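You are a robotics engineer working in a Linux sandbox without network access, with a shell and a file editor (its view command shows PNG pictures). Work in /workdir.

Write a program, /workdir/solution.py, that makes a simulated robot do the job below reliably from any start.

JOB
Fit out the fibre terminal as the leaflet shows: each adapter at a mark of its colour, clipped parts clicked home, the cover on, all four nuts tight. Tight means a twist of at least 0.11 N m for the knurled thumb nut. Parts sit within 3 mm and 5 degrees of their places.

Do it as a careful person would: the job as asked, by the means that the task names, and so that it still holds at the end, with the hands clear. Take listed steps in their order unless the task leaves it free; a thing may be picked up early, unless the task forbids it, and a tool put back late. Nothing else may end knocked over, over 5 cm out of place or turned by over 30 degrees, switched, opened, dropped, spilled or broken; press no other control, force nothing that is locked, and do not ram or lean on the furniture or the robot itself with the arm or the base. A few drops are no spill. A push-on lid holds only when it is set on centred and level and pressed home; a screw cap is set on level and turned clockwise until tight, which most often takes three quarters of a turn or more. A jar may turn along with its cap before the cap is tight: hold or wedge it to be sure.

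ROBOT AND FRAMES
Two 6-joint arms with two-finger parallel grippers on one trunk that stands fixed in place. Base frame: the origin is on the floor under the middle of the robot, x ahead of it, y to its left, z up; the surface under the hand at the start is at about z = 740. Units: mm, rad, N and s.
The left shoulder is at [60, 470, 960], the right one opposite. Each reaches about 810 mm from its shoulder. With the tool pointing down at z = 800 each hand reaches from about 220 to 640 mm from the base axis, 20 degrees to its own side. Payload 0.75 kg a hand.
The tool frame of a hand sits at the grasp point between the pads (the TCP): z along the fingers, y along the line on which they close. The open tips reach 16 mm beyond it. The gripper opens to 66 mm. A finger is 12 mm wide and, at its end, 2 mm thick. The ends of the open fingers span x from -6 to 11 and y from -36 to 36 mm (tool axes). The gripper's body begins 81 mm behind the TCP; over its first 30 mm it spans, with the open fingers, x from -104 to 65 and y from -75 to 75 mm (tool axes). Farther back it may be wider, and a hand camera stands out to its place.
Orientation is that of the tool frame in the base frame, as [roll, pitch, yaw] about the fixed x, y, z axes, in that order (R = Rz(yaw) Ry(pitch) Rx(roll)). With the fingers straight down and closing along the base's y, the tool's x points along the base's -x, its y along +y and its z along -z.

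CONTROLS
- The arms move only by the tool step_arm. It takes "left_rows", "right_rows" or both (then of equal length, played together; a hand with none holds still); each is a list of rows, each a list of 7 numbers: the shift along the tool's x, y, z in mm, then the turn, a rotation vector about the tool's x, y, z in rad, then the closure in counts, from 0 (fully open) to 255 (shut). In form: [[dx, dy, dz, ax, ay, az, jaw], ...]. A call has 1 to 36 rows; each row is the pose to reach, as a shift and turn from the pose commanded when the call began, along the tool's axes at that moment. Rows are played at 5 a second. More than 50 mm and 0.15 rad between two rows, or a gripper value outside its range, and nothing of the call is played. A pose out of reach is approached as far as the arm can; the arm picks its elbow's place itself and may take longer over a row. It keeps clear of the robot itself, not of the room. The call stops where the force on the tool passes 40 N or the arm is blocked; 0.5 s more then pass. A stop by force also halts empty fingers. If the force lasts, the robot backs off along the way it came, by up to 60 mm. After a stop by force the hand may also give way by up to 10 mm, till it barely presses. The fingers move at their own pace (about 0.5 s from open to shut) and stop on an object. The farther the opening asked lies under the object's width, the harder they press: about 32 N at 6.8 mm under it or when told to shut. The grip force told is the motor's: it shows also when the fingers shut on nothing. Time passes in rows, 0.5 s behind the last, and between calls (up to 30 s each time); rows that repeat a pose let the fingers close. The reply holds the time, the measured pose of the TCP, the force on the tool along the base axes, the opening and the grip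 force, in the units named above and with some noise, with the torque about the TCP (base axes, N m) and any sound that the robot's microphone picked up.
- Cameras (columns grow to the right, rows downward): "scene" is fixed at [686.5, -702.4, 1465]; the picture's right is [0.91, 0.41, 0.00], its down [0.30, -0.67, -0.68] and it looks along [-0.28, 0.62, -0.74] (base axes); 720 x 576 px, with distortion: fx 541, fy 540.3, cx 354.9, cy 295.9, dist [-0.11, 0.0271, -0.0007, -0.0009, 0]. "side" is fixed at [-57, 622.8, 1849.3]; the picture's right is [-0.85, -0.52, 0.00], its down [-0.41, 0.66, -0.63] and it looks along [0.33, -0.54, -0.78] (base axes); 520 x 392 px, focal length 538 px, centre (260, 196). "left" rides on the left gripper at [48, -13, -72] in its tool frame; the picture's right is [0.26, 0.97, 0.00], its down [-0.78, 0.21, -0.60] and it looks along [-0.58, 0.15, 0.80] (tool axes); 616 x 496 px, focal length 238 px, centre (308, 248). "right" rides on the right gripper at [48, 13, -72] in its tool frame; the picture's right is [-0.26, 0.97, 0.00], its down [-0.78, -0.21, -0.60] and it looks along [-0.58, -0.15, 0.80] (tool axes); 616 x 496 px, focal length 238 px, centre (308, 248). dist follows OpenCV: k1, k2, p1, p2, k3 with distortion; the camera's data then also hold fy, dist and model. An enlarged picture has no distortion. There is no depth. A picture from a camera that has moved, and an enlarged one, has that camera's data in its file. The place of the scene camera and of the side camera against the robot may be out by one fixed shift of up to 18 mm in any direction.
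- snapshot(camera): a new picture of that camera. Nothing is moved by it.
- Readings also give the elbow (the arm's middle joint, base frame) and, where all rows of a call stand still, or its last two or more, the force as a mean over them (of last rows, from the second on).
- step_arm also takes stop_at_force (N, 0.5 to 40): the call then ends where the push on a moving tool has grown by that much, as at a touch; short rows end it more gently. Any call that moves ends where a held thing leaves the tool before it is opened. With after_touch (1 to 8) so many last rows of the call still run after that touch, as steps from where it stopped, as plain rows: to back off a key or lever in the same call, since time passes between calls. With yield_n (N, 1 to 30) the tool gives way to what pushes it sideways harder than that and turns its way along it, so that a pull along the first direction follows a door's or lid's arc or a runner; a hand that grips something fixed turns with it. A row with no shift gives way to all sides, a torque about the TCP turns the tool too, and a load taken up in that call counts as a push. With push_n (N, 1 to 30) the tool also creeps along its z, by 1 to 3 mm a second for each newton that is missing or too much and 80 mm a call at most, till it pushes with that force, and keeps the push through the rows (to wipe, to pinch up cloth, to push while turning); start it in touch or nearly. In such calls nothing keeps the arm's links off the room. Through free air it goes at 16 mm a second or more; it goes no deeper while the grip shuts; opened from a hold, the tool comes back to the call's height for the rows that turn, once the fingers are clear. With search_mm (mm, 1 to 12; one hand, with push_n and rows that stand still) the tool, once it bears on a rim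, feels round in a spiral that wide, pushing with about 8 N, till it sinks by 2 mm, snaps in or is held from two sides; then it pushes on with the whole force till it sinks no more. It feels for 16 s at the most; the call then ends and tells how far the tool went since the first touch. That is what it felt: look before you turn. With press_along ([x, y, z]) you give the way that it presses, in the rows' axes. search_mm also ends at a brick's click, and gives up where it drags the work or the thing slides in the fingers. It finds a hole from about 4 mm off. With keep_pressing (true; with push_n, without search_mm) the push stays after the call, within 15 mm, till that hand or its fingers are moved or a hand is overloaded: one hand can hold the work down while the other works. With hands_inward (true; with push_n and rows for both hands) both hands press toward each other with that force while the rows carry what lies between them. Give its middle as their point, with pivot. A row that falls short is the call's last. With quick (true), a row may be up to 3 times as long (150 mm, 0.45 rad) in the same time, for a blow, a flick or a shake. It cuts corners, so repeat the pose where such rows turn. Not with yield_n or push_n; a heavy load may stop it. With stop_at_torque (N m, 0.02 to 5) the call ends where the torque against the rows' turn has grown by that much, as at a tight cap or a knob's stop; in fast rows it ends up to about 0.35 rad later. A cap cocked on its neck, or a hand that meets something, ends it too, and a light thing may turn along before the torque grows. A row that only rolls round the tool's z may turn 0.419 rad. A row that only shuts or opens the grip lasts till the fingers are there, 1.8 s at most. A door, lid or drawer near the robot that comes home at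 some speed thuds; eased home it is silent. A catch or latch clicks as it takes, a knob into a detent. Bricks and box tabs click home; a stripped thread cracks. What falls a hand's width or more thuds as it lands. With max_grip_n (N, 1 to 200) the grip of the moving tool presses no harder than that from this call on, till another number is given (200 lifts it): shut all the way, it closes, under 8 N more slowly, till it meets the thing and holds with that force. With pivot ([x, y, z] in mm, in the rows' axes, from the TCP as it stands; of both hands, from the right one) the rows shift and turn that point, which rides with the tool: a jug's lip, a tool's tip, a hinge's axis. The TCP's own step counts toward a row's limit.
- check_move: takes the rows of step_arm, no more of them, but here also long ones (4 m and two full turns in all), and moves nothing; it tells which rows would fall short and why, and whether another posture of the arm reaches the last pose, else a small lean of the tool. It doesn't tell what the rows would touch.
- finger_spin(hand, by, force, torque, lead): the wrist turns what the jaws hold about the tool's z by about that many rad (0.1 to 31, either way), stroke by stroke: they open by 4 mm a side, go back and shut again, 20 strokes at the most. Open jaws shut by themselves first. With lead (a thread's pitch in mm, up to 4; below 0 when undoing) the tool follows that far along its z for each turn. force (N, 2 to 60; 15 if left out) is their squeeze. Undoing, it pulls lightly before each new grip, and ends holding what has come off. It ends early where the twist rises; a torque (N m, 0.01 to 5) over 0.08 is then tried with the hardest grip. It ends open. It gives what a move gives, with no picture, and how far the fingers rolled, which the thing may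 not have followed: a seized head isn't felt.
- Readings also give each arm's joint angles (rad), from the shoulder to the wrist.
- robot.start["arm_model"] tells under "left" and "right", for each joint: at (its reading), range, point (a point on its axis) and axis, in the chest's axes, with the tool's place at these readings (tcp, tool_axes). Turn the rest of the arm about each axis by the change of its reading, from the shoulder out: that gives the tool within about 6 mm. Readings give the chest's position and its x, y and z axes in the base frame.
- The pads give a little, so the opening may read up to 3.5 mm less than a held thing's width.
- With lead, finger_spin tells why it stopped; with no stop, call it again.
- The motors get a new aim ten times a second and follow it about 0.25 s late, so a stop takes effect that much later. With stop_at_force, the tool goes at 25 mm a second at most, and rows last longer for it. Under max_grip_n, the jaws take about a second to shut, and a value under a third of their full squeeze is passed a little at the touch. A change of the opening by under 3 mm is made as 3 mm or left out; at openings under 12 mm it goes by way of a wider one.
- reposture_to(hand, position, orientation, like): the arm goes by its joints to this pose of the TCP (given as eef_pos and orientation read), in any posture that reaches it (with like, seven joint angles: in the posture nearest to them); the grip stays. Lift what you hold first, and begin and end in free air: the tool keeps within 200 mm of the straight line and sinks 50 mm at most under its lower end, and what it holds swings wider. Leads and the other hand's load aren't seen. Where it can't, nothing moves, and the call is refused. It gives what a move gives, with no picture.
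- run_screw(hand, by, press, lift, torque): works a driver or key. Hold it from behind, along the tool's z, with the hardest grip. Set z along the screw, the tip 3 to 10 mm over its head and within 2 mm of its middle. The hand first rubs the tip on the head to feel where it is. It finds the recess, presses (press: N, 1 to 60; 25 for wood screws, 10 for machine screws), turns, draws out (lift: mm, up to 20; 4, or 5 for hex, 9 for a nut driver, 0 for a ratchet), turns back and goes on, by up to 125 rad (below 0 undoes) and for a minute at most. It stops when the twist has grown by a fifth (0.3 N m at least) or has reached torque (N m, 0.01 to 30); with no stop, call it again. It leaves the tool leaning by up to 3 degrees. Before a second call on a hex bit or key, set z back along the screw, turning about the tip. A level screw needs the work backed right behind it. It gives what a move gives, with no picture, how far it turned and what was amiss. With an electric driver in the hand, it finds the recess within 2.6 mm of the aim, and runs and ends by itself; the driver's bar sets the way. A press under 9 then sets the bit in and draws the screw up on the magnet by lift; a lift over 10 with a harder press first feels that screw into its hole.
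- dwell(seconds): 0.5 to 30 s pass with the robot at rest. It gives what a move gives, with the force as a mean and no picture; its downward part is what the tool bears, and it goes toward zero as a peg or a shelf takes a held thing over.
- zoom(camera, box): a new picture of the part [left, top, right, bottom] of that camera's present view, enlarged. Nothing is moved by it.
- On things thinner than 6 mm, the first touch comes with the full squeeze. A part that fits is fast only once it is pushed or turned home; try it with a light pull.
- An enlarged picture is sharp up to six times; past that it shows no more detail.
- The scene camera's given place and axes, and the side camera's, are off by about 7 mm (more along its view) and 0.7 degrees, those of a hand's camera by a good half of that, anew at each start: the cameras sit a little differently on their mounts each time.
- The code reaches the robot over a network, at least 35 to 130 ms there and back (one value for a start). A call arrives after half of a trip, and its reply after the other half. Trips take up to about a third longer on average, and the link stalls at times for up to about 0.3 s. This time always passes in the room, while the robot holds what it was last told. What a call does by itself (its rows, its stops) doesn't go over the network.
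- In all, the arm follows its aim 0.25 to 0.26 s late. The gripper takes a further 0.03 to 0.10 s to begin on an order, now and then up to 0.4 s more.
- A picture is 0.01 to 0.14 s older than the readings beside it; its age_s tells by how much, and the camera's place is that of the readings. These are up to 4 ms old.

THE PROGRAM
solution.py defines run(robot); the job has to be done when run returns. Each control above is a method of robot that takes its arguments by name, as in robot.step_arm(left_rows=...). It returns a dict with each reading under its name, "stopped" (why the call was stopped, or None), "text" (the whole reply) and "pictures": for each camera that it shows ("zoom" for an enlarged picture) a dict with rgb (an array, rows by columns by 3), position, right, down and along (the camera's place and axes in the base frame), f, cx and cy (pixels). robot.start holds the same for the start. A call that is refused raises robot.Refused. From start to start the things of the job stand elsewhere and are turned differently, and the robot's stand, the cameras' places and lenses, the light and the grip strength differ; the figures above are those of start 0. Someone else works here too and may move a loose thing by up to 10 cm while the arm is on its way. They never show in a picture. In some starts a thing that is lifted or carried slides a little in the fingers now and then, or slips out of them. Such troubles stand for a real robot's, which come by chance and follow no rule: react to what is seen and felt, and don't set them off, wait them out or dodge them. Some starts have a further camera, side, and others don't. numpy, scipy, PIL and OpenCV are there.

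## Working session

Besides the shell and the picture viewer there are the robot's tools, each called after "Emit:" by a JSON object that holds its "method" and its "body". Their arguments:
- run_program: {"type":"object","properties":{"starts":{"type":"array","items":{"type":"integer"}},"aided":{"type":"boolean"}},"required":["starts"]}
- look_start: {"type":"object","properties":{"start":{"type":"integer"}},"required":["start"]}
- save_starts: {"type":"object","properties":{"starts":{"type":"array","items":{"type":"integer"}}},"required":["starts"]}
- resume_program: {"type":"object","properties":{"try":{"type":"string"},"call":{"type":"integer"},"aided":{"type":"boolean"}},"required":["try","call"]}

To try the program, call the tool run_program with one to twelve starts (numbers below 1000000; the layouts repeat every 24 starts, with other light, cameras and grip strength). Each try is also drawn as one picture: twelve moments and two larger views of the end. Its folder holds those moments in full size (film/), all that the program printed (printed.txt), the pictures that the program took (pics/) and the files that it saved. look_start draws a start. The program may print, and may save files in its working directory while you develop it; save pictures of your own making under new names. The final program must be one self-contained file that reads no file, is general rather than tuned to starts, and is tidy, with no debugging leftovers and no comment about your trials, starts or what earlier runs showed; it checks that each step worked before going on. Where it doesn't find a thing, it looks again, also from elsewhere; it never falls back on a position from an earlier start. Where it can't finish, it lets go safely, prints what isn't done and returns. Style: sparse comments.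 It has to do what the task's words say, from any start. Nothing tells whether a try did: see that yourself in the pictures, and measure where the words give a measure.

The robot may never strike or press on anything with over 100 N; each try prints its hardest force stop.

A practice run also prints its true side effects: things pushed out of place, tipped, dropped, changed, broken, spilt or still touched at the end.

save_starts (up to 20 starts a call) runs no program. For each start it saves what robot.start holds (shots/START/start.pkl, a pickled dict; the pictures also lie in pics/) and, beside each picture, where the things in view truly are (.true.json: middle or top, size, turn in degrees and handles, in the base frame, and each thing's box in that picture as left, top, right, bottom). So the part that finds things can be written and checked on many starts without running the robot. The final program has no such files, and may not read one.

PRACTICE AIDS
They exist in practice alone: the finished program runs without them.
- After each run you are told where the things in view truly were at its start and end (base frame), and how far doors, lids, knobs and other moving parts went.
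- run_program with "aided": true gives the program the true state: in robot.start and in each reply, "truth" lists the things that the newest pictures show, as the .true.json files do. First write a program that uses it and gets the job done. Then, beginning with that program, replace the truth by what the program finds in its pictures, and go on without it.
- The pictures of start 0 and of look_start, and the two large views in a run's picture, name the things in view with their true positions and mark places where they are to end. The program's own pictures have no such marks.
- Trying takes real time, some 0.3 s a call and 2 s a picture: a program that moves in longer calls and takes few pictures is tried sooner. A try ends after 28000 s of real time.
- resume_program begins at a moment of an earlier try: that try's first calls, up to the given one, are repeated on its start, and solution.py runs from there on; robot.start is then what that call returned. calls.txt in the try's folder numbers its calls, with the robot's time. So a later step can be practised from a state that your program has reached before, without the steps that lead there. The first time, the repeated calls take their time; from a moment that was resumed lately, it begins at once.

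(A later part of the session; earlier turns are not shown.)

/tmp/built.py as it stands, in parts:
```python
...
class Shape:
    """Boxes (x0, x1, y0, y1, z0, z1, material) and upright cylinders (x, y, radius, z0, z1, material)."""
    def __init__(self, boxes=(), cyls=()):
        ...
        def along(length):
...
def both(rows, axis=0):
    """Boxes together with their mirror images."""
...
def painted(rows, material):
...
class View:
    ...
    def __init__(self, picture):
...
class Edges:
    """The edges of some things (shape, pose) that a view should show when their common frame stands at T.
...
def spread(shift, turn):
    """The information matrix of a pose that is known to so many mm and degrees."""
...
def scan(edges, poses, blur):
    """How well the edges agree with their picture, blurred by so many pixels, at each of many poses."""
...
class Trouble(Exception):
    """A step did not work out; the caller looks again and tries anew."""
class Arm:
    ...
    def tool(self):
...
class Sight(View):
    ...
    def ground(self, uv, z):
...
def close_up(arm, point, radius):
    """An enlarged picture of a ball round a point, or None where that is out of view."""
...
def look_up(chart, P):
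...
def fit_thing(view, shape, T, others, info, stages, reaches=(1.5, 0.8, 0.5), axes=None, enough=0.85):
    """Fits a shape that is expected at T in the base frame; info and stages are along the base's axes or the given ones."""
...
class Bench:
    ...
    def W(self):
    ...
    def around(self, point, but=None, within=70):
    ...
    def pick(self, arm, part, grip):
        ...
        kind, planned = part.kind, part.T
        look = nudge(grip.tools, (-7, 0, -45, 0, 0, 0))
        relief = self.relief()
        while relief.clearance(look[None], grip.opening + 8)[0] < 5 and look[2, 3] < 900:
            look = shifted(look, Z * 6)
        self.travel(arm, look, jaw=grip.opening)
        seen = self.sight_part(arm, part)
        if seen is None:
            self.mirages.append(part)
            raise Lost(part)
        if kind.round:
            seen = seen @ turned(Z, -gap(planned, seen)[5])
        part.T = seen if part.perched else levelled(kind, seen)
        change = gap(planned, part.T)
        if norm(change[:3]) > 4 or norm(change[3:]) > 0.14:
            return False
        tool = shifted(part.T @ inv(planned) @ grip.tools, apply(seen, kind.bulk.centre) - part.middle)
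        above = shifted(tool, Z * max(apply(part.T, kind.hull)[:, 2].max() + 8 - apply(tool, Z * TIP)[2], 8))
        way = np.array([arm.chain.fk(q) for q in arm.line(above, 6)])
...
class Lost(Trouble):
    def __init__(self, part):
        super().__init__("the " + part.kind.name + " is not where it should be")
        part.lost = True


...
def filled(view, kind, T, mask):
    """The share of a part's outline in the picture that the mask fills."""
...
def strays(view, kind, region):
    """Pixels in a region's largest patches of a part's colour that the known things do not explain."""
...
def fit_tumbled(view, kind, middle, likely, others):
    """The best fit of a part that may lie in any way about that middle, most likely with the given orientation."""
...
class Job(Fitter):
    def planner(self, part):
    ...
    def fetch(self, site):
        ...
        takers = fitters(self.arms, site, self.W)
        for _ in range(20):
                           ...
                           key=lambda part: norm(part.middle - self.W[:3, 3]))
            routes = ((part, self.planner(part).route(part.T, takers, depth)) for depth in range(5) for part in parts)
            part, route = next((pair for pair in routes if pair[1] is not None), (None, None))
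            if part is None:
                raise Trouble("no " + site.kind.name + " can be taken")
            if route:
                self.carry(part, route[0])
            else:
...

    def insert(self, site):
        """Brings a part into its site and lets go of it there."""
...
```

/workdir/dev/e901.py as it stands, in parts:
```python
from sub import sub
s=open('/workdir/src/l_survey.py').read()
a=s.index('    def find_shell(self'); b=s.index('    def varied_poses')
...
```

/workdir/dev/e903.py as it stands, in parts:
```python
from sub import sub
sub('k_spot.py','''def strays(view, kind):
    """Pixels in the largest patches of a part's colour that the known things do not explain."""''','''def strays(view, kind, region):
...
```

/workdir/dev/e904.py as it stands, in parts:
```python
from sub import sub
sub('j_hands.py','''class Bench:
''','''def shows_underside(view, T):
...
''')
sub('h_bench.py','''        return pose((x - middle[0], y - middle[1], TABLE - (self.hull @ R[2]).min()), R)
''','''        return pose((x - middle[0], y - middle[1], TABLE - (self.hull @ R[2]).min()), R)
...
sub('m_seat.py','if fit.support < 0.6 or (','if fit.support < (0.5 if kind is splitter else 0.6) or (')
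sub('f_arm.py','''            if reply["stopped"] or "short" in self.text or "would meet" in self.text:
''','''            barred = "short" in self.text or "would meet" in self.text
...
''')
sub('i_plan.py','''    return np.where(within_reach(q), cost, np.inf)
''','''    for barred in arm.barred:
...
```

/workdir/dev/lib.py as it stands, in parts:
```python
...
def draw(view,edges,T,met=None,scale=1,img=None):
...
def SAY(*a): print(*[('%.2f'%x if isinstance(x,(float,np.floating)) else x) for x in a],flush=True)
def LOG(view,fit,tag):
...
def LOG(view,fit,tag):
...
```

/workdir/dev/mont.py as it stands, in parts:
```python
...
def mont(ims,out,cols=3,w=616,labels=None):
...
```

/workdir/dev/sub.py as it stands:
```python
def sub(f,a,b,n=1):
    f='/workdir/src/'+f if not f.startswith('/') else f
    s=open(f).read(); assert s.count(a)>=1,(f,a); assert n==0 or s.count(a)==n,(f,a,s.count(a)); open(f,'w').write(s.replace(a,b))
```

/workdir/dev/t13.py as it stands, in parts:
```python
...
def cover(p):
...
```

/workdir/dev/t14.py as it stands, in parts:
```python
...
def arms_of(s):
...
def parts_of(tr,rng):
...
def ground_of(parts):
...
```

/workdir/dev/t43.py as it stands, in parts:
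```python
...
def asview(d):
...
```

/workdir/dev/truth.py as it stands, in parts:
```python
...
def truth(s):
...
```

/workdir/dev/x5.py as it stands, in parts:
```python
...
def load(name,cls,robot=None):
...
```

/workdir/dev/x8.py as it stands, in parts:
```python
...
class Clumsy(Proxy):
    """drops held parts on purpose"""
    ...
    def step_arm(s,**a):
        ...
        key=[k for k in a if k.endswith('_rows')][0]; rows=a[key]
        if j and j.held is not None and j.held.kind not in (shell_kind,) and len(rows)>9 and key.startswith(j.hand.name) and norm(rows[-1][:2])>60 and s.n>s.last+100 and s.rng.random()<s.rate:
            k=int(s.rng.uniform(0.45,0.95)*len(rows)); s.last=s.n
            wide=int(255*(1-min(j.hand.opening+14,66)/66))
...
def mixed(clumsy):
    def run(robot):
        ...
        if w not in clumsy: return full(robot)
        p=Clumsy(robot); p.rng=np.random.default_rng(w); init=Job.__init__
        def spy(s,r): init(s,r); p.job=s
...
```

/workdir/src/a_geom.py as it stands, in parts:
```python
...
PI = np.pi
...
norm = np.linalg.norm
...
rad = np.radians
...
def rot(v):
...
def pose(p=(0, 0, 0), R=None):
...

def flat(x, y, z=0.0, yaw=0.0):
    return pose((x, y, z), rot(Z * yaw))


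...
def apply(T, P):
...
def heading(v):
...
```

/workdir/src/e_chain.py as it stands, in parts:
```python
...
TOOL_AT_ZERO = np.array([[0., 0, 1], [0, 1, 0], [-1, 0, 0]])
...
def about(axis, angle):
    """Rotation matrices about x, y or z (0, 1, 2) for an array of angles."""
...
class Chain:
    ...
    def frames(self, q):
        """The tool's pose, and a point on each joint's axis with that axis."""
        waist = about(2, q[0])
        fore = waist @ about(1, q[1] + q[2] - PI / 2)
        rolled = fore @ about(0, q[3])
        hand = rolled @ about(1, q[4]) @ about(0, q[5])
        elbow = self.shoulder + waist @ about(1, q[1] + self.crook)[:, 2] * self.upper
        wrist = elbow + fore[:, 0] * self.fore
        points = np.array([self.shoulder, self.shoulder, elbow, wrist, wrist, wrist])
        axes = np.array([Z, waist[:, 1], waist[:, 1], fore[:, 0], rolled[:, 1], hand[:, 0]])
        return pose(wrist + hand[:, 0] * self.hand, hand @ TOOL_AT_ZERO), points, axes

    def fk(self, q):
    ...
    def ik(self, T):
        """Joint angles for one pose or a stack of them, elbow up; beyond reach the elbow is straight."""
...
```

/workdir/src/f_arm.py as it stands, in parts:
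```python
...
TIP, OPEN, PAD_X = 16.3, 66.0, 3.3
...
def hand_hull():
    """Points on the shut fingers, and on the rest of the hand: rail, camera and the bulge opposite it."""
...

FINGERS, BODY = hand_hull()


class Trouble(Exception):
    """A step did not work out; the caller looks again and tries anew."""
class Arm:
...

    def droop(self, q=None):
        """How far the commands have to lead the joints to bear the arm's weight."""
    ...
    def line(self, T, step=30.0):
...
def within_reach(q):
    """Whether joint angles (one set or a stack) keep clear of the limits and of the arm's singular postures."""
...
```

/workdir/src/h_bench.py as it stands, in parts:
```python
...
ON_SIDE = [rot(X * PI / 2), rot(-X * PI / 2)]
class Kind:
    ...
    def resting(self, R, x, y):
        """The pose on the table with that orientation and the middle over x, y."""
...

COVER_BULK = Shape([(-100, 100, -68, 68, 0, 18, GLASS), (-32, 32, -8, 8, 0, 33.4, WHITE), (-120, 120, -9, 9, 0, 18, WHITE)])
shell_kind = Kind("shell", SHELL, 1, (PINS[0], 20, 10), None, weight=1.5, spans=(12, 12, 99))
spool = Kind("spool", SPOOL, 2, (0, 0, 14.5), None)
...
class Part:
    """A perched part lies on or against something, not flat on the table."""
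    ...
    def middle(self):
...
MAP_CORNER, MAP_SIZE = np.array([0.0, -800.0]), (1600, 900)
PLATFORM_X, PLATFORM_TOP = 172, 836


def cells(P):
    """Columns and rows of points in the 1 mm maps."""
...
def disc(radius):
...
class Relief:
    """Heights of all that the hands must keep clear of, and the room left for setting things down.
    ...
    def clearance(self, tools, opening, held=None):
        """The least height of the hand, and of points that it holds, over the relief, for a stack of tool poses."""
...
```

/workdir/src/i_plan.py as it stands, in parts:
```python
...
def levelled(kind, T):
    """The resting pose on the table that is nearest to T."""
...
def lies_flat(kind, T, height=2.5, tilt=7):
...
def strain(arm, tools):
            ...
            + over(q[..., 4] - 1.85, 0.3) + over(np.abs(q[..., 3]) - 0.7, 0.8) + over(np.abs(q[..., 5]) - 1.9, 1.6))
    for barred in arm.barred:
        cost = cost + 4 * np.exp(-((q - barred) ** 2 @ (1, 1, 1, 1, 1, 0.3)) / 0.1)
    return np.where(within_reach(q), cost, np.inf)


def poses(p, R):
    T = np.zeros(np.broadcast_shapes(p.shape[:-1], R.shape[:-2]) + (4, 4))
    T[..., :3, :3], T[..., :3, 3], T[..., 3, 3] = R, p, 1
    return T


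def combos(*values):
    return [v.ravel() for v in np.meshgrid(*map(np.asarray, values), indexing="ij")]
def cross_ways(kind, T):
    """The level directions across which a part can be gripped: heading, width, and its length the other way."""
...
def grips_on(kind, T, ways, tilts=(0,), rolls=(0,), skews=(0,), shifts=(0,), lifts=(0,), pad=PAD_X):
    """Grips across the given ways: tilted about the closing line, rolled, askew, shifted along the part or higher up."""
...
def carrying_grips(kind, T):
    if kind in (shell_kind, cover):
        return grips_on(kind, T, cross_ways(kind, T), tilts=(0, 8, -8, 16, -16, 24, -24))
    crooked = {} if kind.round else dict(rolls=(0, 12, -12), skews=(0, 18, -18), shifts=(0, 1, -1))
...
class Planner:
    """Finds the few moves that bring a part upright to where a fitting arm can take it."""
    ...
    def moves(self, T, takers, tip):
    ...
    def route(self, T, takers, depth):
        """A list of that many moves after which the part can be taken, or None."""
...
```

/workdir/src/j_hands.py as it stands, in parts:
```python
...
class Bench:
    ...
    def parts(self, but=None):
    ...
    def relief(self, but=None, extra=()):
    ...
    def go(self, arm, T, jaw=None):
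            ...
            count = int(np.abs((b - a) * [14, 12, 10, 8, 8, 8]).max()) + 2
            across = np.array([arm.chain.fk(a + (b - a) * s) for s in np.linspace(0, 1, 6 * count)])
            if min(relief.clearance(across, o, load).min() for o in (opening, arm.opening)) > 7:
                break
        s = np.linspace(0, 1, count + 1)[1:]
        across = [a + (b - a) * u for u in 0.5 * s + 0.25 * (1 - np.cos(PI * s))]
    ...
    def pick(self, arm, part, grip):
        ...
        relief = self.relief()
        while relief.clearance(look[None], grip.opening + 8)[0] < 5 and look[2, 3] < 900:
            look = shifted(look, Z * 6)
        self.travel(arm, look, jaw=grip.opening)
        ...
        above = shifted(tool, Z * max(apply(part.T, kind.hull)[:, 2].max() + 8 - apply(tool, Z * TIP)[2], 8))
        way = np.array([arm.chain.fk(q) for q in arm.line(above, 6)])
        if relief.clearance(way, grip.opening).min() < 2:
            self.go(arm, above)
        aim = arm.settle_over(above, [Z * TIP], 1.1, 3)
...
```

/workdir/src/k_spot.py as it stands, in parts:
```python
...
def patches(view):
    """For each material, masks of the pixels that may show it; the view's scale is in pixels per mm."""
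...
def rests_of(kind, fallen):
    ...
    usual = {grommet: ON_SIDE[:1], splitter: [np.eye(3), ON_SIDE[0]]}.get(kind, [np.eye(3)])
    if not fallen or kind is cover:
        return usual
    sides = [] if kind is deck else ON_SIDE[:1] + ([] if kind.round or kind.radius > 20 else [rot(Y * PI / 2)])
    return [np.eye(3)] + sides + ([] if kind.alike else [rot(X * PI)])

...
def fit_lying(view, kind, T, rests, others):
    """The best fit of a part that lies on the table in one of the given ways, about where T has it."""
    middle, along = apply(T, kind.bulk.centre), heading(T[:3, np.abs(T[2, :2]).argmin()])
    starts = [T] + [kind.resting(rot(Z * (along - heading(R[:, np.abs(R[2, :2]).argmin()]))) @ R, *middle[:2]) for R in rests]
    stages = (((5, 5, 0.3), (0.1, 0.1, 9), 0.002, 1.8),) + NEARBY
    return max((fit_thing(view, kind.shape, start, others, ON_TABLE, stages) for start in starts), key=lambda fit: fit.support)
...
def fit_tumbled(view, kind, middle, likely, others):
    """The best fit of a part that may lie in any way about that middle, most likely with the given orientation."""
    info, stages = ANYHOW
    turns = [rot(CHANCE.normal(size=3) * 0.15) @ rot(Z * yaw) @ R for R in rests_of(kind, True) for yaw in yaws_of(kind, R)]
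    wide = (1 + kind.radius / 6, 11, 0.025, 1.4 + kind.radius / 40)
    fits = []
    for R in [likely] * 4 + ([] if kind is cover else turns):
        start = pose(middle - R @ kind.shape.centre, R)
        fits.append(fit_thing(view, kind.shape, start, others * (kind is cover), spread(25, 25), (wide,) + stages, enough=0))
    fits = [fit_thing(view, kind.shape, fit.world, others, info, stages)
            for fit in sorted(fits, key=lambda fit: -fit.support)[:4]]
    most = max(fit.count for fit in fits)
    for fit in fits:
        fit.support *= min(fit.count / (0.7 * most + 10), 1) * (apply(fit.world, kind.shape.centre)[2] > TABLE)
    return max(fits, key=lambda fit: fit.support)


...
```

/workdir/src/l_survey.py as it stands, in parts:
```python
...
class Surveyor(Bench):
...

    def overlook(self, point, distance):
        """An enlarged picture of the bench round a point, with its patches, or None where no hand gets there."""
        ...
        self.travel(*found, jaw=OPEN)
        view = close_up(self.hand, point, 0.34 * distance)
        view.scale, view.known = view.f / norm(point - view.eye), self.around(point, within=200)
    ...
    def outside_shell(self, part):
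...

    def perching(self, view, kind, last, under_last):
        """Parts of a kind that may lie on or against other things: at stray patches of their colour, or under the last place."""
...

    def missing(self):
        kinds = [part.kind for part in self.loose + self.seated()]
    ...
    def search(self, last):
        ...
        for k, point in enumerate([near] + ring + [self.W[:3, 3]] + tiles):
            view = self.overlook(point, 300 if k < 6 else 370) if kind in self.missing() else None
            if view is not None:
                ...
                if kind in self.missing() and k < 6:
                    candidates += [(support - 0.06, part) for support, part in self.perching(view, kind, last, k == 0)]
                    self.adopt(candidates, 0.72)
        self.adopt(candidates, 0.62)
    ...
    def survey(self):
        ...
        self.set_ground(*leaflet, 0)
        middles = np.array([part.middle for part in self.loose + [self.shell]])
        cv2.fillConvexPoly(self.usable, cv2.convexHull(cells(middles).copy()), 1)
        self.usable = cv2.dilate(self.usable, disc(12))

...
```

```bash
cd /workdir && python3 dev/mont.py /tmp/m.png 3 440 runs/038_start24/dbg/130.jpg runs/038_start24/pics/{989,990,993,995,997}_zoom.png
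```

```text
[ WARN:0@0.043] global loadsave.cpp:275 findDecoder imread_('runs/038_start24/pics/989_zoom.png'): can't open/read file: check file path/integrity
[ WARN:0@0.044] global loadsave.cpp:275 findDecoder imread_('runs/038_start24/pics/990_zoom.png'): can't open/read file: check file path/integrity
[ WARN:0@0.058] global loadsave.cpp:275 findDecoder imread_('runs/038_start24/pics/995_zoom.png'): can't open/read file: check file path/integrity
[ WARN:0@0.058] global loadsave.cpp:275 findDecoder imread_('runs/038_start24/pics/997_zoom.png'): can't open/read file: check file path/integrity
Traceback (most recent call last):
  File "/workdir/dev/mont.py", line 13, in <module>
    mont([cv2.imread(x) for x in f],sys.argv[1],int(sys.argv[2]),int(sys.argv[3]),[x.split('/')[-1] for x in f])
    ~~~~^^^^^^^^^^^^^^^^^^^^^^^^^^^^^^^^^^^^^^^^^^^^^^^^^^^^^^^^^^^^^^^^^^^^^^^^^^^^^^^^^^^^^^^^^^^^^^^^^^^^^^^^
  File "/workdir/dev/mont.py", line 5, in mont
    h=int(w*496/616); s=min(w/im.shape[1],h/im.shape[0])
                              ^^^^^^^^
AttributeError: 'NoneType' object has no attribute 'shape'
```

View /tmp/m.png

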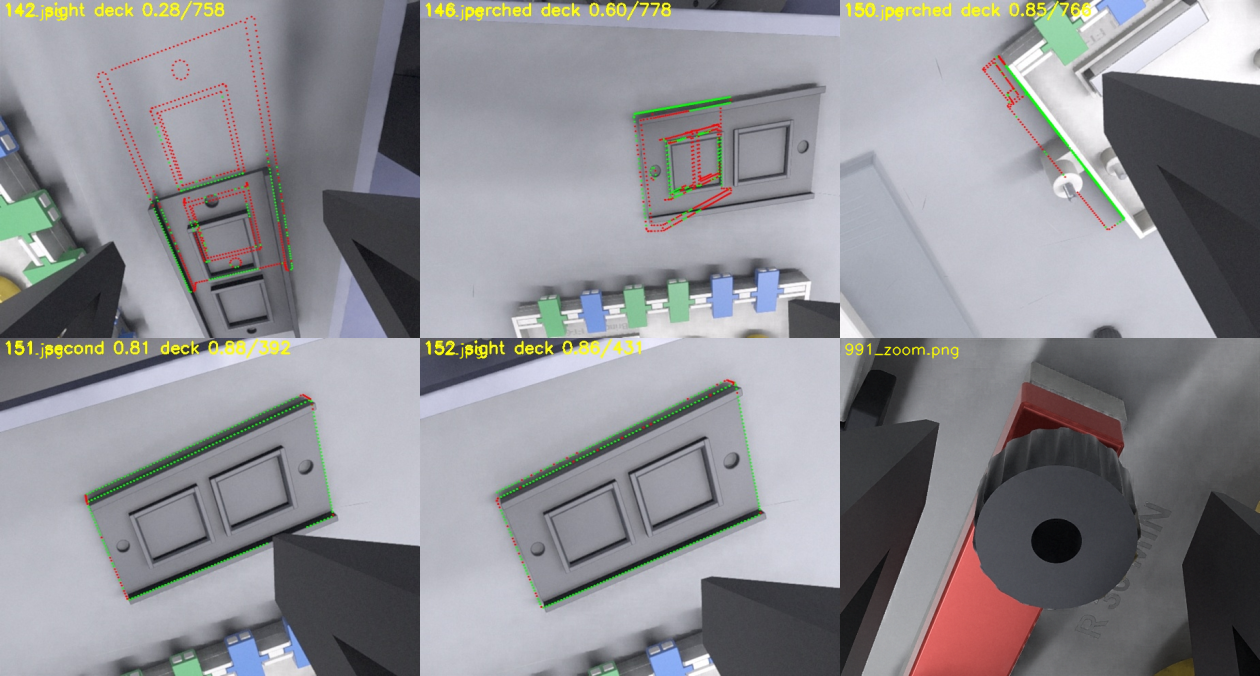

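```bash
cd /workdir && ls runs/038_start24/pics | grep png | sort -n | awk -F_ '$1>1035 && $1<1075' | tr '\n' ' '; cat runs/038_start24/pics/1052_zoom.json | head -c 900; python3 dev/mont.py /tmp/m.png 3 440 runs/038_start24/dbg/{130,132,140}.jpg runs/038_start24/pics/{1052,1056,1058}_zoom.png
```

```text
1038_right.png 1041_zoom.png 1052_zoom.png 1053_zoom.png 1054_zoom.png 1056_zoom.png 1058_zoom.png 1060_zoom.png 1062_zoom.png 1063_zoom.png 1065_zoom.png 1066_zoom.png 1068_zoom.png 1070_zoom.png 1072_zoom.png 1074_zoom.png {"position": [386.4, -230.3, 1038.0], "right": [-0.0437, 0.9989, -0.0168], "down": [0.7887, 0.0448, 0.6132], "along": [0.6133, 0.0135, -0.7898], "f": 536.9, "cx": 324.9, "cy": 559.6, "age_s": 0.037}
```

View /tmp/m.png

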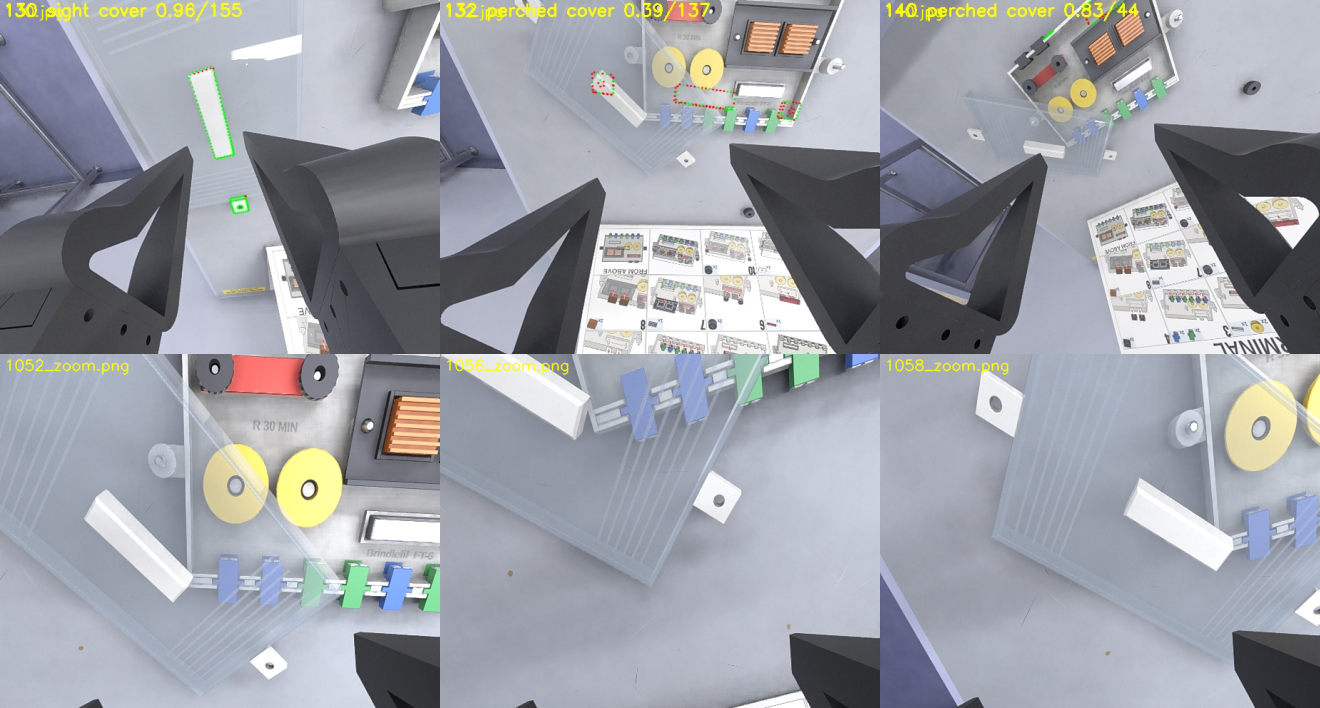

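```bash
cd /workdir && cp -r src bak/src_ctx10a && cd dev && python3 - <<'E'
from sub import sub
sub('e_chain.py','''        """The tool's pose, and a point on each joint's axis with that axis."""
        waist = about(2, q[0])
        fore = waist @ about(1, q[1] + q[2] - PI / 2)
        rolled = fore @ about(0, q[3])
        hand = rolled @ about(1, q[4]) @ about(0, q[5])
        elbow = self.shoulder + waist @ about(1, q[1] + self.crook)[:, 2] * self.upper
        wrist = elbow + fore[:, 0] * self.fore
        points = np.array([self.shoulder, self.shoulder, elbow, wrist, wrist, wrist])
        axes = np.array([Z, waist[:, 1], waist[:, 1], fore[:, 0], rolled[:, 1], hand[:, 0]])
        return pose(wrist + hand[:, 0] * self.hand, hand @ TOOL_AT_ZERO), points, axes
''','''        """The tool's pose, and a point on each joint's axis with that axis, for one set of angles or a stack."""
        q = q.T
        waist = about(2, q[0])
        fore = waist @ about(1, q[1] + q[2] - PI / 2)
        rolled = fore @ about(0, q[3])
        hand = rolled @ about(1, q[4]) @ about(0, q[5])
        elbow = self.shoulder + (waist @ about(1, q[1] + self.crook))[..., 2] * self.upper
        wrist = elbow + fore[..., 0] * self.fore
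        shoulder = self.shoulder + 0 * elbow
        points = np.array([shoulder, shoulder, elbow, wrist, wrist, wrist])
        axes = np.array([waist[..., 2], waist[..., 1], waist[..., 1], fore[..., 0], rolled[..., 1], hand[..., 0]])
        return poses(wrist + hand[..., 0] * self.hand, hand @ TOOL_AT_ZERO), points, axes
''')
P='''def poses(p, R):
    T = np.zeros(np.broadcast_shapes(p.shape[:-1], R.shape[:-2]) + (4, 4))
    T[..., :3, :3], T[..., :3, 3], T[..., 3, 3] = R, p, 1
    return T


'''
sub('i_plan.py',P,'')
sub('a_geom.py','def flat(x, y',P+'def flat(x, y')
sub('f_arm.py','''FINGERS, BODY = hand_hull()
''','''FINGERS, BODY = hand_hull()
OPEN_HAND = np.vstack([FINGERS + np.sign(FINGERS[:, 1:2]) * Y * OPEN / 2, BODY])
PLATFORM_EDGE = np.array([165, 833])  # x and z of the front edge of the robot's platform
''')
sub('f_arm.py','''    def droop(self, q=None):''','''    def leeway(self, q):
        """How far the robot believes the hand to be from its platform, for a stack of joint angles."""
        T = self.chain.fk(q - self.offset)[:, :3:2]
        P = OPEN_HAND @ np.swapaxes(T[..., :3], 1, 2) + T[:, None, :, 3]
        return norm(np.maximum(P - PLATFORM_EDGE, 0), axis=2).min(1)

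    def droop(self, q=None):''')
sub('i_plan.py','''    for barred in arm.barred:
        cost = cost + 4 * np.exp(-((q - barred) ** 2 @ (1, 1, 1, 1, 1, 0.3)) / 0.1)
    return np.where(within_reach(q), cost, np.inf)
''','''    cost[~within_reach(q)] = np.inf
    near = np.isfinite(cost) & (tools[:, 0, 3] < 360)
    leeway = arm.leeway(q[near])
    cost[near] += np.where(leeway > 11.5, over(24 - leeway, 11), np.inf)
    for barred in arm.barred:
        away = (q - barred) ** 2 @ (1, 1, 1, 1, 1, 0.3)
        cost += np.where(away > 0.005, 3 * np.exp(-away / 0.1), np.inf)
    return cost
''')
sub('h_bench.py','''PLATFORM_X, PLATFORM_TOP = 172, 836
''','''PLATFORM_X, PLATFORM_TOP = PLATFORM_EDGE + (7, 3)
''')
sub('j_hands.py','''            if min(relief.clearance(across, o, load).min() for o in (opening, arm.opening)) > 7:
                break
''','''            if (min(relief.clearance(across, o, load).min() for o in (opening, arm.opening)) > 7
                    and arm.leeway(across_q).min() > 14):
                break
''')
sub('j_hands.py','''            across = np.array([arm.chain.fk(a + (b - a) * s) for s in np.linspace(0, 1, 6 * count)])
''','''            across_q = np.linspace(a, b, 6 * count)
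            across = arm.chain.fk(across_q)
''')
sub('j_hands.py','''        while relief.clearance(look[None], grip.opening + 8)[0] < 5 and look[2, 3] < 900:
''','''        while look[2, 3] < 900 and (relief.clearance(look[None], grip.opening + 8)[0] < 5
                                    or arm.leeway(arm.chain.ik(look[None]))[0] < 14):
''')
sub('j_hands.py','''        way = np.array([arm.chain.fk(q) for q in arm.line(above, 6)])
        if relief.clearance(way, grip.opening).min() < 2:
''','''        if relief.clearance(arm.chain.fk(np.array(arm.line(above, 6))), grip.opening).min() < 2:
''')
sub('k_spot.py','''    middle, along = apply(T, kind.bulk.centre), heading(T[:3, np.abs(T[2, :2]).argmin()])
    starts = [T] + [kind.resting(rot(Z * (along - heading(R[:, np.abs(R[2, :2]).argmin()]))) @ R, *middle[:2]) for R in rests]
''','''    middle, along = apply(T, kind.bulk.centre), lambda R: heading(R[:3, int(abs(R[2, 0]) > 0.7)])
    starts = [T] + [kind.resting(rot(Z * (along(T) - along(R))) @ R, *middle[:2]) for R in rests]
''')
sub('k_spot.py','''    if not fallen or kind is cover:
        return usual
    sides = [] if kind is deck else ON_SIDE[:1] + ([] if kind.round or kind.radius > 20 else [rot(Y * PI / 2)])
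''','''    if not fallen or kind in (deck, cover):
        return usual
    sides = ON_SIDE[:1] + ([] if kind.round or kind.radius > 20 else [rot(Y * PI / 2)])
''')
E
grep -n "strain(" ../src/*.py | cut -c1-170
cat > t48.py <<'E'
from t14 import *
for s in map(int,sys.argv[1:]):
    arms=arms_of(s); rng=np.random.default_rng(s); parts=parts_of(truth(s),rng); parts.sort(key=lambda p:p.kind is not shell_kind); g,u=ground_of(parts); out=[]; t0=time.time()
    for a in arms: a.offset=rad(rng.normal(size=6)*[1,.5,.5,3,1,3])
    for p in parts[1:]:
        if p.middle[0]>275: continue
        pl=Planner(arms,lambda T:Relief(g,u,[o for o in parts if o is not p]+([] if T is None else [Part(p.kind,T)])),p.kind)
        for d in range(5):
            r=pl.route(p.T,arms[:1],d)
            if r is not None: break
        if r!=[]: out.append(p.kind.name[:6]+'@%d:'%p.middle[0]+('NONE' if r is None else '+'.join('%s%d(%.1f)'%(m.arm.name[0],np.degrees(m.grip.tilt),m.cost) for m in r)))
    print(s,'%.0fs'%(time.time()-t0),' '.join(out),flush=True)
E
(python3 t48.py $(seq 0 9) & python3 t48.py $(seq 10 19); wait) | sort -n
```

```text
../src/i_plan.py:19:def strain(arm, tools):
../src/i_plan.py:64:        cost = self.cost + strain(arm, self.tools) + relief.whim * CHANCE.random(len(self))
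../src/i_plan.py:122:    efforts = [strain(arm, site_tools(site, W)).min() for arm in arms]
../src/i_plan.py:149:        cost = grip.cost + strain(arm, tools) + wish(spot) + 0.1 * np.abs(yaw) + norm(spot - T[:2, 3], axis=1) / 600
../src/l_survey.py:19:            cost = strain(arm, tools) + (tilt / 0.45) ** 2 + 0.05 * norm(arm.chain.ik(tools) - arm.q, axis=1)
../src/l_survey.py:57:        tools = tools[(strain(arm, tools) < 2.5) & (self.relief().clearance(tools, OPEN) > 15)]
../src/m_seat.py:48:        best = options[(strain(arm, options) - inward / 400).argmin()]
../src/n_job.py:16:                cost = grips.cost + strain(arm, ends) + 9 * (np.abs(arm.chain.ik(ends) - arm.chain.ik(grips.tools))[:, 5] > 2.5)
0 4s blue a@223:r12(0.8) blue a@226:r12(0.9) green @227:r12(1.0) gromme@232:r12(1.1)+r29(3.0) gromme@271:r29(2.7)
1 0s 
2 1s blue a@271:l0(0.8)
3 0s 
4 1s clamp@259:l0(0.7)
5 3s blue a@231:r-12(1.5) green @239:r12(1.1) blue a@254:r12(1.3) gromme@270:r0(0.5)+r29(1.8)
6 0s 
7 3s blue a@231:l-12(1.4) blue a@229:r24(1.3) green @247:r12(0.9) gromme@225:r29(1.9)
8 3s clamp@237:l12(1.5) green @235:r24(1.2) gromme@214:r-24(1.6)+r29(1.9)
9 0s 
10 3s blue a@235:r12(0.9) green @255:l12(1.0)
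11 3s green @258:r12(1.3) blue a@249:r12(0.8) green @230:r12(1.2) gromme@260:r12(0.8)+r29(2.0)
12 0s 
13 4s green @251:r12(0.7) blue a@241:r12(0.8) green @252:r0(0.7) gromme@230:r29(2.0) splitt@251:l-12(1.8)+r-38(2.7)
14 2s green @237:r12(1.1) green @244:r12(1.0) gromme@242:r29(2.0)
15 0s 
16 6s green @248:l0(1.0) gromme@251:r-12(1.5)+r-38(2.3) spool@269:l0(1.3) splitt@222:l-12(2.0)+l0(0.8)+r29(3.0)
17 3s clamp@263:l-24(1.8) green @235:r24(1.3) blue a@237:r24(1.3) gromme@223:r24(1.2)+r29(3.3)
18 3s blue a@266:l-12(1.5) blue a@233:r12(0.9) green @253:r-12(1.1)
19 3s green @218:r33(2.0) blue a@243:r12(0.8) gromme@272:l0(0.8)+r29(1.7)
```

```bash
cd /workdir/dev && python3 - <<'E'
from sub import sub
sub('k_spot.py','''    for R in [likely] * 4 + ([] if kind is cover else turns):
        start = pose(middle - R @ kind.shape.centre, R)
        fits.append(fit_thing(view, kind.shape, start, others * (kind is cover), spread(25, 25), (wide,) + stages, enough=0))
    fits = [fit_thing(view, kind.shape, fit.world, others, info, stages)
            for fit in sorted(fits, key=lambda fit: -fit.support)[:4]]
    most = max(fit.count for fit in fits)
    for fit in fits:
        fit.support *= min(fit.count / (0.7 * most + 10), 1) * (apply(fit.world, kind.shape.centre)[2] > TABLE)
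    return max(fits, key=lambda fit: fit.support)
''','''    for R in [likely] * 4 + turns:
        start = pose(middle - R @ kind.shape.centre, R)
        fits.append(fit_thing(view, kind.shape, start, (), spread(25, 25), (wide,) + stages, enough=0))
    return best_of(view, kind, [fit.world for fit in sorted(fits, key=lambda fit: -fit.support)[:4]], others)


def best_of(view, kind, guesses, others):
    """The best fit from these poses, without favouring those that hide most of the part."""
    fits = [fit_thing(view, kind.shape, T, others, *ANYHOW) for T in guesses]
    most = max(fit.count for fit in fits)
    for fit in fits:
        fit.support *= min(fit.count / (0.7 * most + 10), 1) * (apply(fit.world, kind.shape.centre)[2] > TABLE)
    return max(fits, key=lambda fit: fit.support)


def fit_leaning_cover(view, region):
    """The best fit of the cover, tilted or lying on the shell, with its handle on any pale patch; or None."""
    step = int(3.5 * view.scale) + 1
    depth = cv2.distanceTransform(view.masks[WHITE][0], cv2.DIST_L2, 3)[::step, ::step] / view.scale
    uv = np.argwhere(depth > 4.5)[:, ::-1] * step
    handles = np.vstack([view.ground(uv, TABLE + height) for height in (36, 48, 60, 72)])
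    handles, guesses = handles[region(handles)], []
    for yaw in np.arange(36) * PI / 36 if len(handles) else ():
        some = handles[CHANCE.integers(len(handles), size=6000)] + CHANCE.normal(size=(6000, 3)) * (1.5, 1.5, 4)
        R = Rotation.from_rotvec(CHANCE.normal(size=(6000, 3)) * (0.2, 0.1, 0.03)).as_matrix()
        tried = poses(some, rot(Z * yaw) @ R) @ pose(-Z * 31)
        middle = flat(*view.ground(view.size / 2, TABLE), yaw)
        edges = Edges(view, [(COVER, HERE)], inv(view.camera) @ middle, floor=HERE, pixels=3)
        score = scan(edges, inv(view.camera) @ tried, 2.2 * view.scale)
        guesses.append((score.max(), tried[score.argmax()]))
    guesses = [T for _, T in sorted(guesses, key=lambda guess: -guess[0])[:8]]
    return best_of(view, cover, guesses, view.known) if guesses else None
''')
sub('k_spot.py','''    info, stages = ANYHOW
    turns =''','''    turns =''')
sub('k_spot.py','''(wide,) + stages, enough=0))''','''(wide,) + ANYHOW[1], enough=0))''')
E
cat > t49.py <<'E'
from x5 import *
from t43 import asview
b=load('/workdir/runs/038_start24/s17.pkl',Job); b.loose=[p for p in b.loose if p.kind is not cover]
ims=[]
for n in (131,132,133,134,137,139,140,146,160):
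    d=pickle.load(open('/workdir/runs/038_start24/dbg/%03d.pkl'%n,'rb')); v=asview(d)
    p=v.ground(v.size/2,TABLE); v.scale=v.f/norm(p-v.eye); v.known=b.around(p,within=200); v.masks=patches(v)
    t=time.time()
    fit=fit_leaning_cover(v,lambda P:look_up(b.usable,P)>0)
    print(n,'%.2f'%v.scale,'%.2f'%fit.support,fit.count,apply(fit.world,cover.bulk.centre),np.degrees(heading(fit.world[:,0]))//1,fit.world[2,:3],'%.1f s'%(time.time()-t))
    img=v.rgb[:,:,::-1].copy(); img[v.masks[WHITE][0]>0,0]=0; draw(v,fit.edges[0],fit.T,fit.met,img=img); ims.append(img)
mont(ims,'/tmp/m.png',3,440)
E
python3 t49.py
```

```text
131 0.64 0.93 117 [ 429.2  -282.61  775.91] 47.0 [-0.    0.31  0.95] 7.1 s
132 0.82 0.93 129 [ 429.17 -282.57  775.94] 47.0 [-0.    0.31  0.95] 9.2 s
133 0.64 0.95 103 [ 430.07 -282.23  776.32] 47.0 [0.   0.31 0.95] 6.8 s
134 0.65 0.95 120 [ 429.95 -282.05  775.85] 47.0 [0.   0.31 0.95] 7.2 s
137 0.66 0.94 118 [ 430.08 -282.14  775.58] 47.0 [0.   0.31 0.95] 7.6 s
139 0.70 0.78 114 [ 337.12 -112.87  802.85] 89.0 [0.06 0.15 0.99] 7.8 s
140 0.64 0.88 99 [ 430.04 -281.68  775.99] 47.0 [0.   0.3  0.95] 7.1 s
146 0.71 0.56 93 [ 345.08 -200.54  761.42] 85.0 [ 0.6  -0.27  0.76] 7.0 s
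160 0.64 0.94 106 [ 430.37 -281.66  775.89] 47.0 [0.   0.3  0.95] 6.7 s
```

View /tmp/m.png

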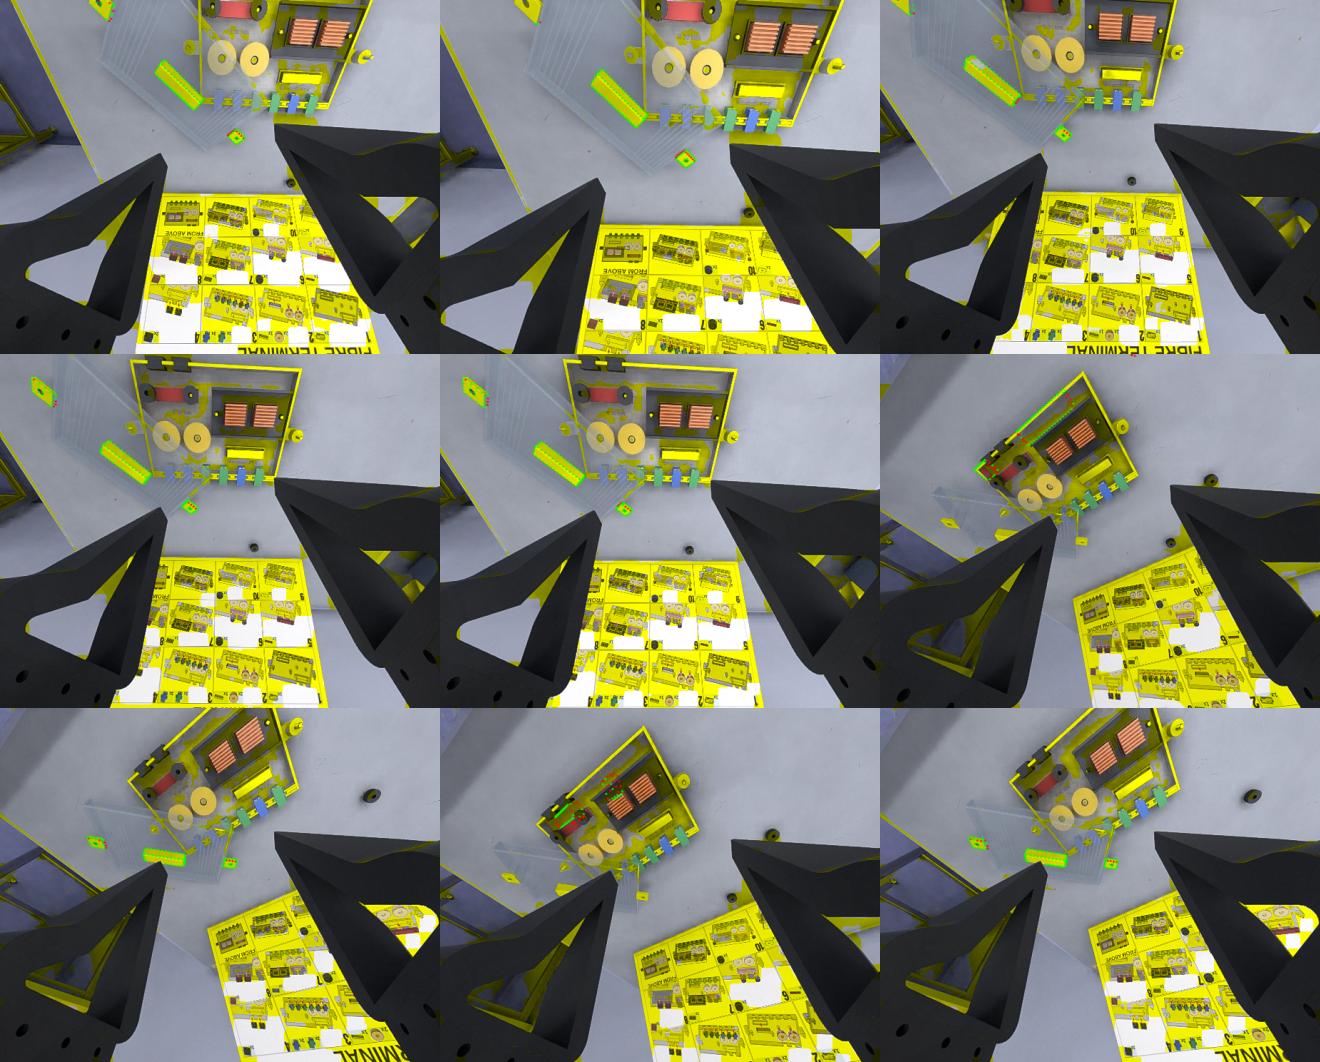

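```bash
cd /workdir/dev && python3 - <<'E'
from sub import sub
sub('l_survey.py','''    def overlook(self, point, distance):''','''    def overlook(self, point, distance, field=0.34):''')
sub('l_survey.py','''close_up(self.hand, point, 0.34 * distance)''','''close_up(self.hand, point, field * distance)''')
sub('l_survey.py','''self.overlook(point, 300 if k < 6 else 370) if kind''','''self.overlook(point, 300 if k < 6 else 370, 0.31 + kind.radius / 500) if kind''')
old=open('/workdir/src/l_survey.py').read()
a=old.index('    def perching('); b=old.index('    def missing(')
new='''    def tumbled_fits(self, view, last, under_last, relief):
        """Fits of a part that may lie on other things: at stray patches of its colour, or under where it last was."""
        kind, half = last.kind, last.kind.shape.size.min() / 2
        cramped = lambda P: (look_up(self.usable, P) > 0) & (look_up(relief.room, P) < kind.radius)
        if kind is cover:
            yield fit_leaning_cover(view, cramped)
            return
        levels = TABLE + half + np.arange(60.0, -1, -1)[:, None]
        lines = [view.ground(uv, levels) for uv in strays(view, kind, cramped)]
        lines += [apply(last.T, kind.shape.centre) * [1, 1, 0] + Z * levels] if under_last else []
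        for line in lines:
            middle = line[np.r_[line[:-1, 2] < look_up(relief.fine, line[:-1]) + half - 3, True].argmax()]
            close = close_up(self.hand, middle, 1.3 * kind.radius + 12)
            fit = close and fit_tumbled(close, kind, middle, last.T[:3, :3], self.around(middle))
            LOG(close, fit, "perched " + kind.name)
            yield fit

    def perching(self, view, last, under_last):
        """Those of the tumbled fits that rest on something and have the part's colour, each with its support."""
        kind, relief, found = last.kind, self.relief(), []
        for fit in filter(None, self.tumbled_fits(view, last, under_last, relief)):
            part = Part(kind, fit.world)
            part.perched = not (lies_flat(kind, part.T) and self.outside_shell(part))
            part.T = part.T if part.perched else levelled(kind, part.T)
            hull = apply(part.T, kind.hull)
            over = hull[:, 2] - look_up(relief.fine, hull)
            colour = filled(view, kind, part.T, view.masks[kind.shape.material[0]][-1])
            SAY("  tumbled", kind.name, fit.support, part.middle, part.T[2, :3], part.perched, colour, over.min(), np.mean(over < -10))
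            if (over.min() < 9 and np.mean(over < -10) < 0.35
                    and all(norm(part.middle - other.middle) > kind.shape.size.min() / 2 for other in self.parts()[1:])):
                found.append((fit.support * min(colour / 0.65, 1) - 0.06, part))
                if found[-1][0] > 0.74:
                    break
        return found

'''
open('/workdir/src/l_survey.py','w').write(old[:a]+new+old[b:])
sub('l_survey.py','''                    candidates += [(support - 0.06, part) for support, part in self.perching(view, kind, last, k == 0)]
''','''                    candidates += self.perching(view, last, k == 0)
''')
sub('h_bench.py','''COVER_BULK = Shape([(-100, 100, -68, 68, 0, 18, GLASS), (-32, 32, -8, 8, 0, 33.4, WHITE), (-120, 120, -9, 9, 0, 18, WHITE)])
''','''COVER_BULK = Shape([(x, x + 40, y, y + 17, 0, 18, GLASS) for x in range(-100, 100, 40) for y in range(-68, 68, 17)]
                   + painted(both([(100, 120, -9, 9, 0, 18)]) + [(-32, 32, -8, 8, 0, 33.4)], WHITE))
''')
sub('i_plan.py','''    if kind in (shell_kind, cover):
        return''','''    if kind is cover and not lies_flat(kind, T):
        return grips_on(kind, T, cross_ways(kind, T), (0, 12, -12, 24, -24), rolls=(0, 8, -8, 16, -16), lifts=(0, 2.5, 5))
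    if kind in (shell_kind, cover):
        return''')
E
cat > t50.py <<'E'
from x5 import *
b=load('/workdir/runs/038_start24/s17.pkl',Job); b.loose=[p for p in b.loose if p.kind is not cover]
for a in b.arms: a.barred=[]
for R in (rot(Z*rad(47))@rot(X*0.315),rot(Z*rad(47))@rot(X*0.45),rot(Z*rad(47))@rot(Y*0.25),rot(Z*rad(80))):
    T=pose(np.array([430,-282,776.+15*(R[2,2]>.99)])-R@cover.bulk.centre,R); p=Part(cover,T,True); b.loose.append(p)
    t=time.time(); ms=b.planner(p).moves(T,b.arms,False)
    print(len(ms),time.time()-t)
    for m in ms[:2]: print(m.arm.name,m.cost,inv(T)@m.grip.tools,m.grip.opening,m.T[:3,3],m.release[:3,3])
    b.loose.remove(p)
E
python3 t50.py
```

```text
2 0.640453577041626
right 6.362141766369224 [[-0.91  0.11 -0.39  8.02]
 [ 0.13  0.99 -0.01  1.26]
 [ 0.39 -0.06 -0.92 40.26]
 [ 0.    0.    0.    1.  ]] 36.957063539641645 [409.17 115.93 761.07] [397.79 108.07 800.24]
right 7.589437991158828 [[ 0.91  0.11  0.39 -8.02]
 [ 0.13 -0.99 -0.01  1.26]
 [ 0.39  0.06 -0.92 40.26]
 [ 0.    0.    0.    1.  ]] 36.957063539641645 [387.85  95.09 761.07] [392.11  81.93 800.24]
0 0.13293242454528809
0 0.5092949867248535
2 0.6896426677703857
right 3.0180992735024317 [[ 0.91  0.    0.41 -8.22]
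 [ 0.   -1.    0.    0.  ]
 [ 0.41  0.   -0.91 35.35]
 [ 0.    0.    0.    1.  ]] 32.0 [392.  92. 740.] [391.48  83.8  775.85]
right 3.177109920806946 [[ 0.91  0.    0.41 -8.22]
 [ 0.   -1.    0.    0.  ]
 [ 0.41  0.   -0.91 35.35]
 [ 0.    0.    0.    1.  ]] 32.0 [392.  92. 740.] [391.17  83.82 775.85]
```

```bash
cd /workdir/dev && python3 - <<'E'
from sub import sub
sub('h_bench.py','''Shape([(x, x + 40, y, y + 17, 0, 18, GLASS) for x in range(-100, 100, 40) for y in range(-68, 68, 17)]''',
'''Shape([(x, x + 10, y, y + 8, 0, 18, GLASS) for x in range(-100, 100, 10) for y in range(-68, 68, 8)]''')
sub('l_survey.py','''        middles = np.array([part.middle for part in self.loose + [self.shell]])
        cv2.fillConvexPoly(self.usable, cv2.convexHull(cells(middles).copy()), 1)
''','''        on_table = np.vstack([apply(part.T, cover.hull) if part.kind is cover else part.middle for part in self.parts()])
        cv2.fillConvexPoly(self.usable, cv2.convexHull(cells(on_table).copy()), 1)
''')
sub('i_plan.py','rolls=(0, 8, -8, 16, -16), lifts','rolls=(0, 8, -8, 16, -16, 24, -24), lifts')
E
python3 - <<'E'
import re
s=open('t50.py').read()
s=s.replace("b.loose=[p for p in b.loose if p.kind is not cover]","c=[p for p in b.loose if p.kind is cover][0]; pts=np.vstack([np.argwhere(b.usable)[::7,::-1],cells(apply(c.T,cover.hull))]).astype(np.int32); u=b.usable*0; cv2.fillConvexPoly(u,cv2.convexHull(pts),1); b.usable=cv2.dilate(u,disc(8)); t=time.time(); b.relief(); print('relief',time.time()-t); b.loose.remove(c); t=time.time(); b.relief(); print('relief',time.time()-t)")
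s=s.replace("inv(T)@m.grip.tools","(inv(T)@m.grip.tools)[:3,2:].T.ravel()")
open('t50.py','w').write(s)
E
python3 t50.py
```

```text
relief 0.09638071060180664
relief 0.07388448715209961
19 0.9580957889556885
right 2.6166625786917708 [ 0.   -0.04 -1.    3.3   0.46 37.79] 36.957063539641645 [ 438.38 -359.09  761.07] [ 445.04 -368.76  797.64]
right 3.185097145572086 [-0.   -0.04 -1.   -3.3   0.46 37.79] 36.957063539641645 [ 427.9  -382.83  761.07] [ 424.82 -394.16  797.64]
3 0.3241407871246338
right 4.619428786745614 [-0.   -0.17 -0.99  3.3   4.35 42.12] 38.95944854577968 [ 437.73 -357.1   769.58] [ 445.37 -369.75  809.89]
right 5.2021194053220565 [-0.   -0.17 -0.99 -3.3   4.35 42.12] 38.95944854577968 [ 427.85 -380.74  769.58] [ 424.84 -395.2   809.89]
21 0.8353071212768555
right 0.6560768451721708 [ 0.25  0.   -0.97  0.03  0.   38.22] 35.95846334807237 [ 436.08 -365.29  769.69] [ 445.08 -362.33  807.21]
right 0.8691765479482038 [ 0.04 -0.   -1.    2.78  0.   37.92] 35.95846334807237 [ 423.87 -388.08  769.69] [ 435.94 -387.84  806.25]
20 0.7779443264007568
right 0.8523641860152891 [ 0.   0.  -1.  -3.3 -0.  37.8] 32.0 [ 428. -376.  740.] [ 431.28 -375.63  778.3 ]
right 0.9354107605664626 [-0.21 -0.   -0.98  5.89  0.   36.83] 32.0 [ 416. -388.  740.] [ 421.89 -388.    777.33]
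```

```bash
cd /workdir/dev && python3 - <<'E'
from sub import sub
sub('j_hands.py','''    def __init__(self, part):
        super().__init__("the " + part.kind.name + " is not where it should be")
''','''    def __init__(self, part, why="is not where it should be"):
        super().__init__("the " + part.kind.name + " " + why)
''')
sub('n_job.py','''            routes = ((part, self.planner(part).route(part.T, takers, depth)) for depth in range(5) for part in parts)
            part, route = next((pair for pair in routes if pair[1] is not None), (None, None))
            if part is None:
                raise Trouble("no " + site.kind.name + " can be taken")
''','''            if not parts:
                raise Trouble("no " + site.kind.name + " is to be seen")
            routes = ((part, self.planner(part).route(part.T, takers, depth)) for depth in range(5) for part in parts)
            part, route = next((pair for pair in routes if pair[1] is not None), (parts[0], None))
            if route is None:
                raise Lost(part, "cannot be taken as it lies")
''')
sub('n_job.py','''                self.mirages.append(part)
                raise Lost(part)
''','''                self.mirages.append(part)
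                raise Lost(part, "cannot be taken as it lies")
''')
sub('/workdir/dev/x8.py','''and s.n>s.last+100 and s.rng.random()<s.rate:
            k=int(s.rng.uniform(0.45,0.95)*len(rows)); s.last=s.n''','''and (s.n>s.last+100 and s.rng.random()<s.rate if s.kinds is None else j.held.kind.name in s.kinds and norm(j.hand.tool[:2,3]-j.W[:2,3])>100):
            k=int(s.rng.uniform(0.45,0.95)*len(rows)); s.last=s.n
            if s.kinds is not None: s.kinds.remove(j.held.kind.name)''')
sub('/workdir/dev/x8.py','p=Clumsy(robot);','p=Clumsy(robot); p.kinds=clumsy[w];')
E
python3 build.py /tmp/built.py; cd ..; cat > solution.py <<'E'
import sys; sys.path.insert(0,'/workdir/dev')
from x8 import mixed
run=mixed({0:['cover','cover','deck','holder'],12:['cover','deck','clamp','nut'],15:['cover','spool','splitter','blue adapter'],13:None})
E
(for i in $(seq 1 200); do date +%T; free -m | sed -n 2p; uptime; sleep 30; done > /tmp/mem.log 2>&1 &)
```

```text
2351 lines; longest 131
unused run
```

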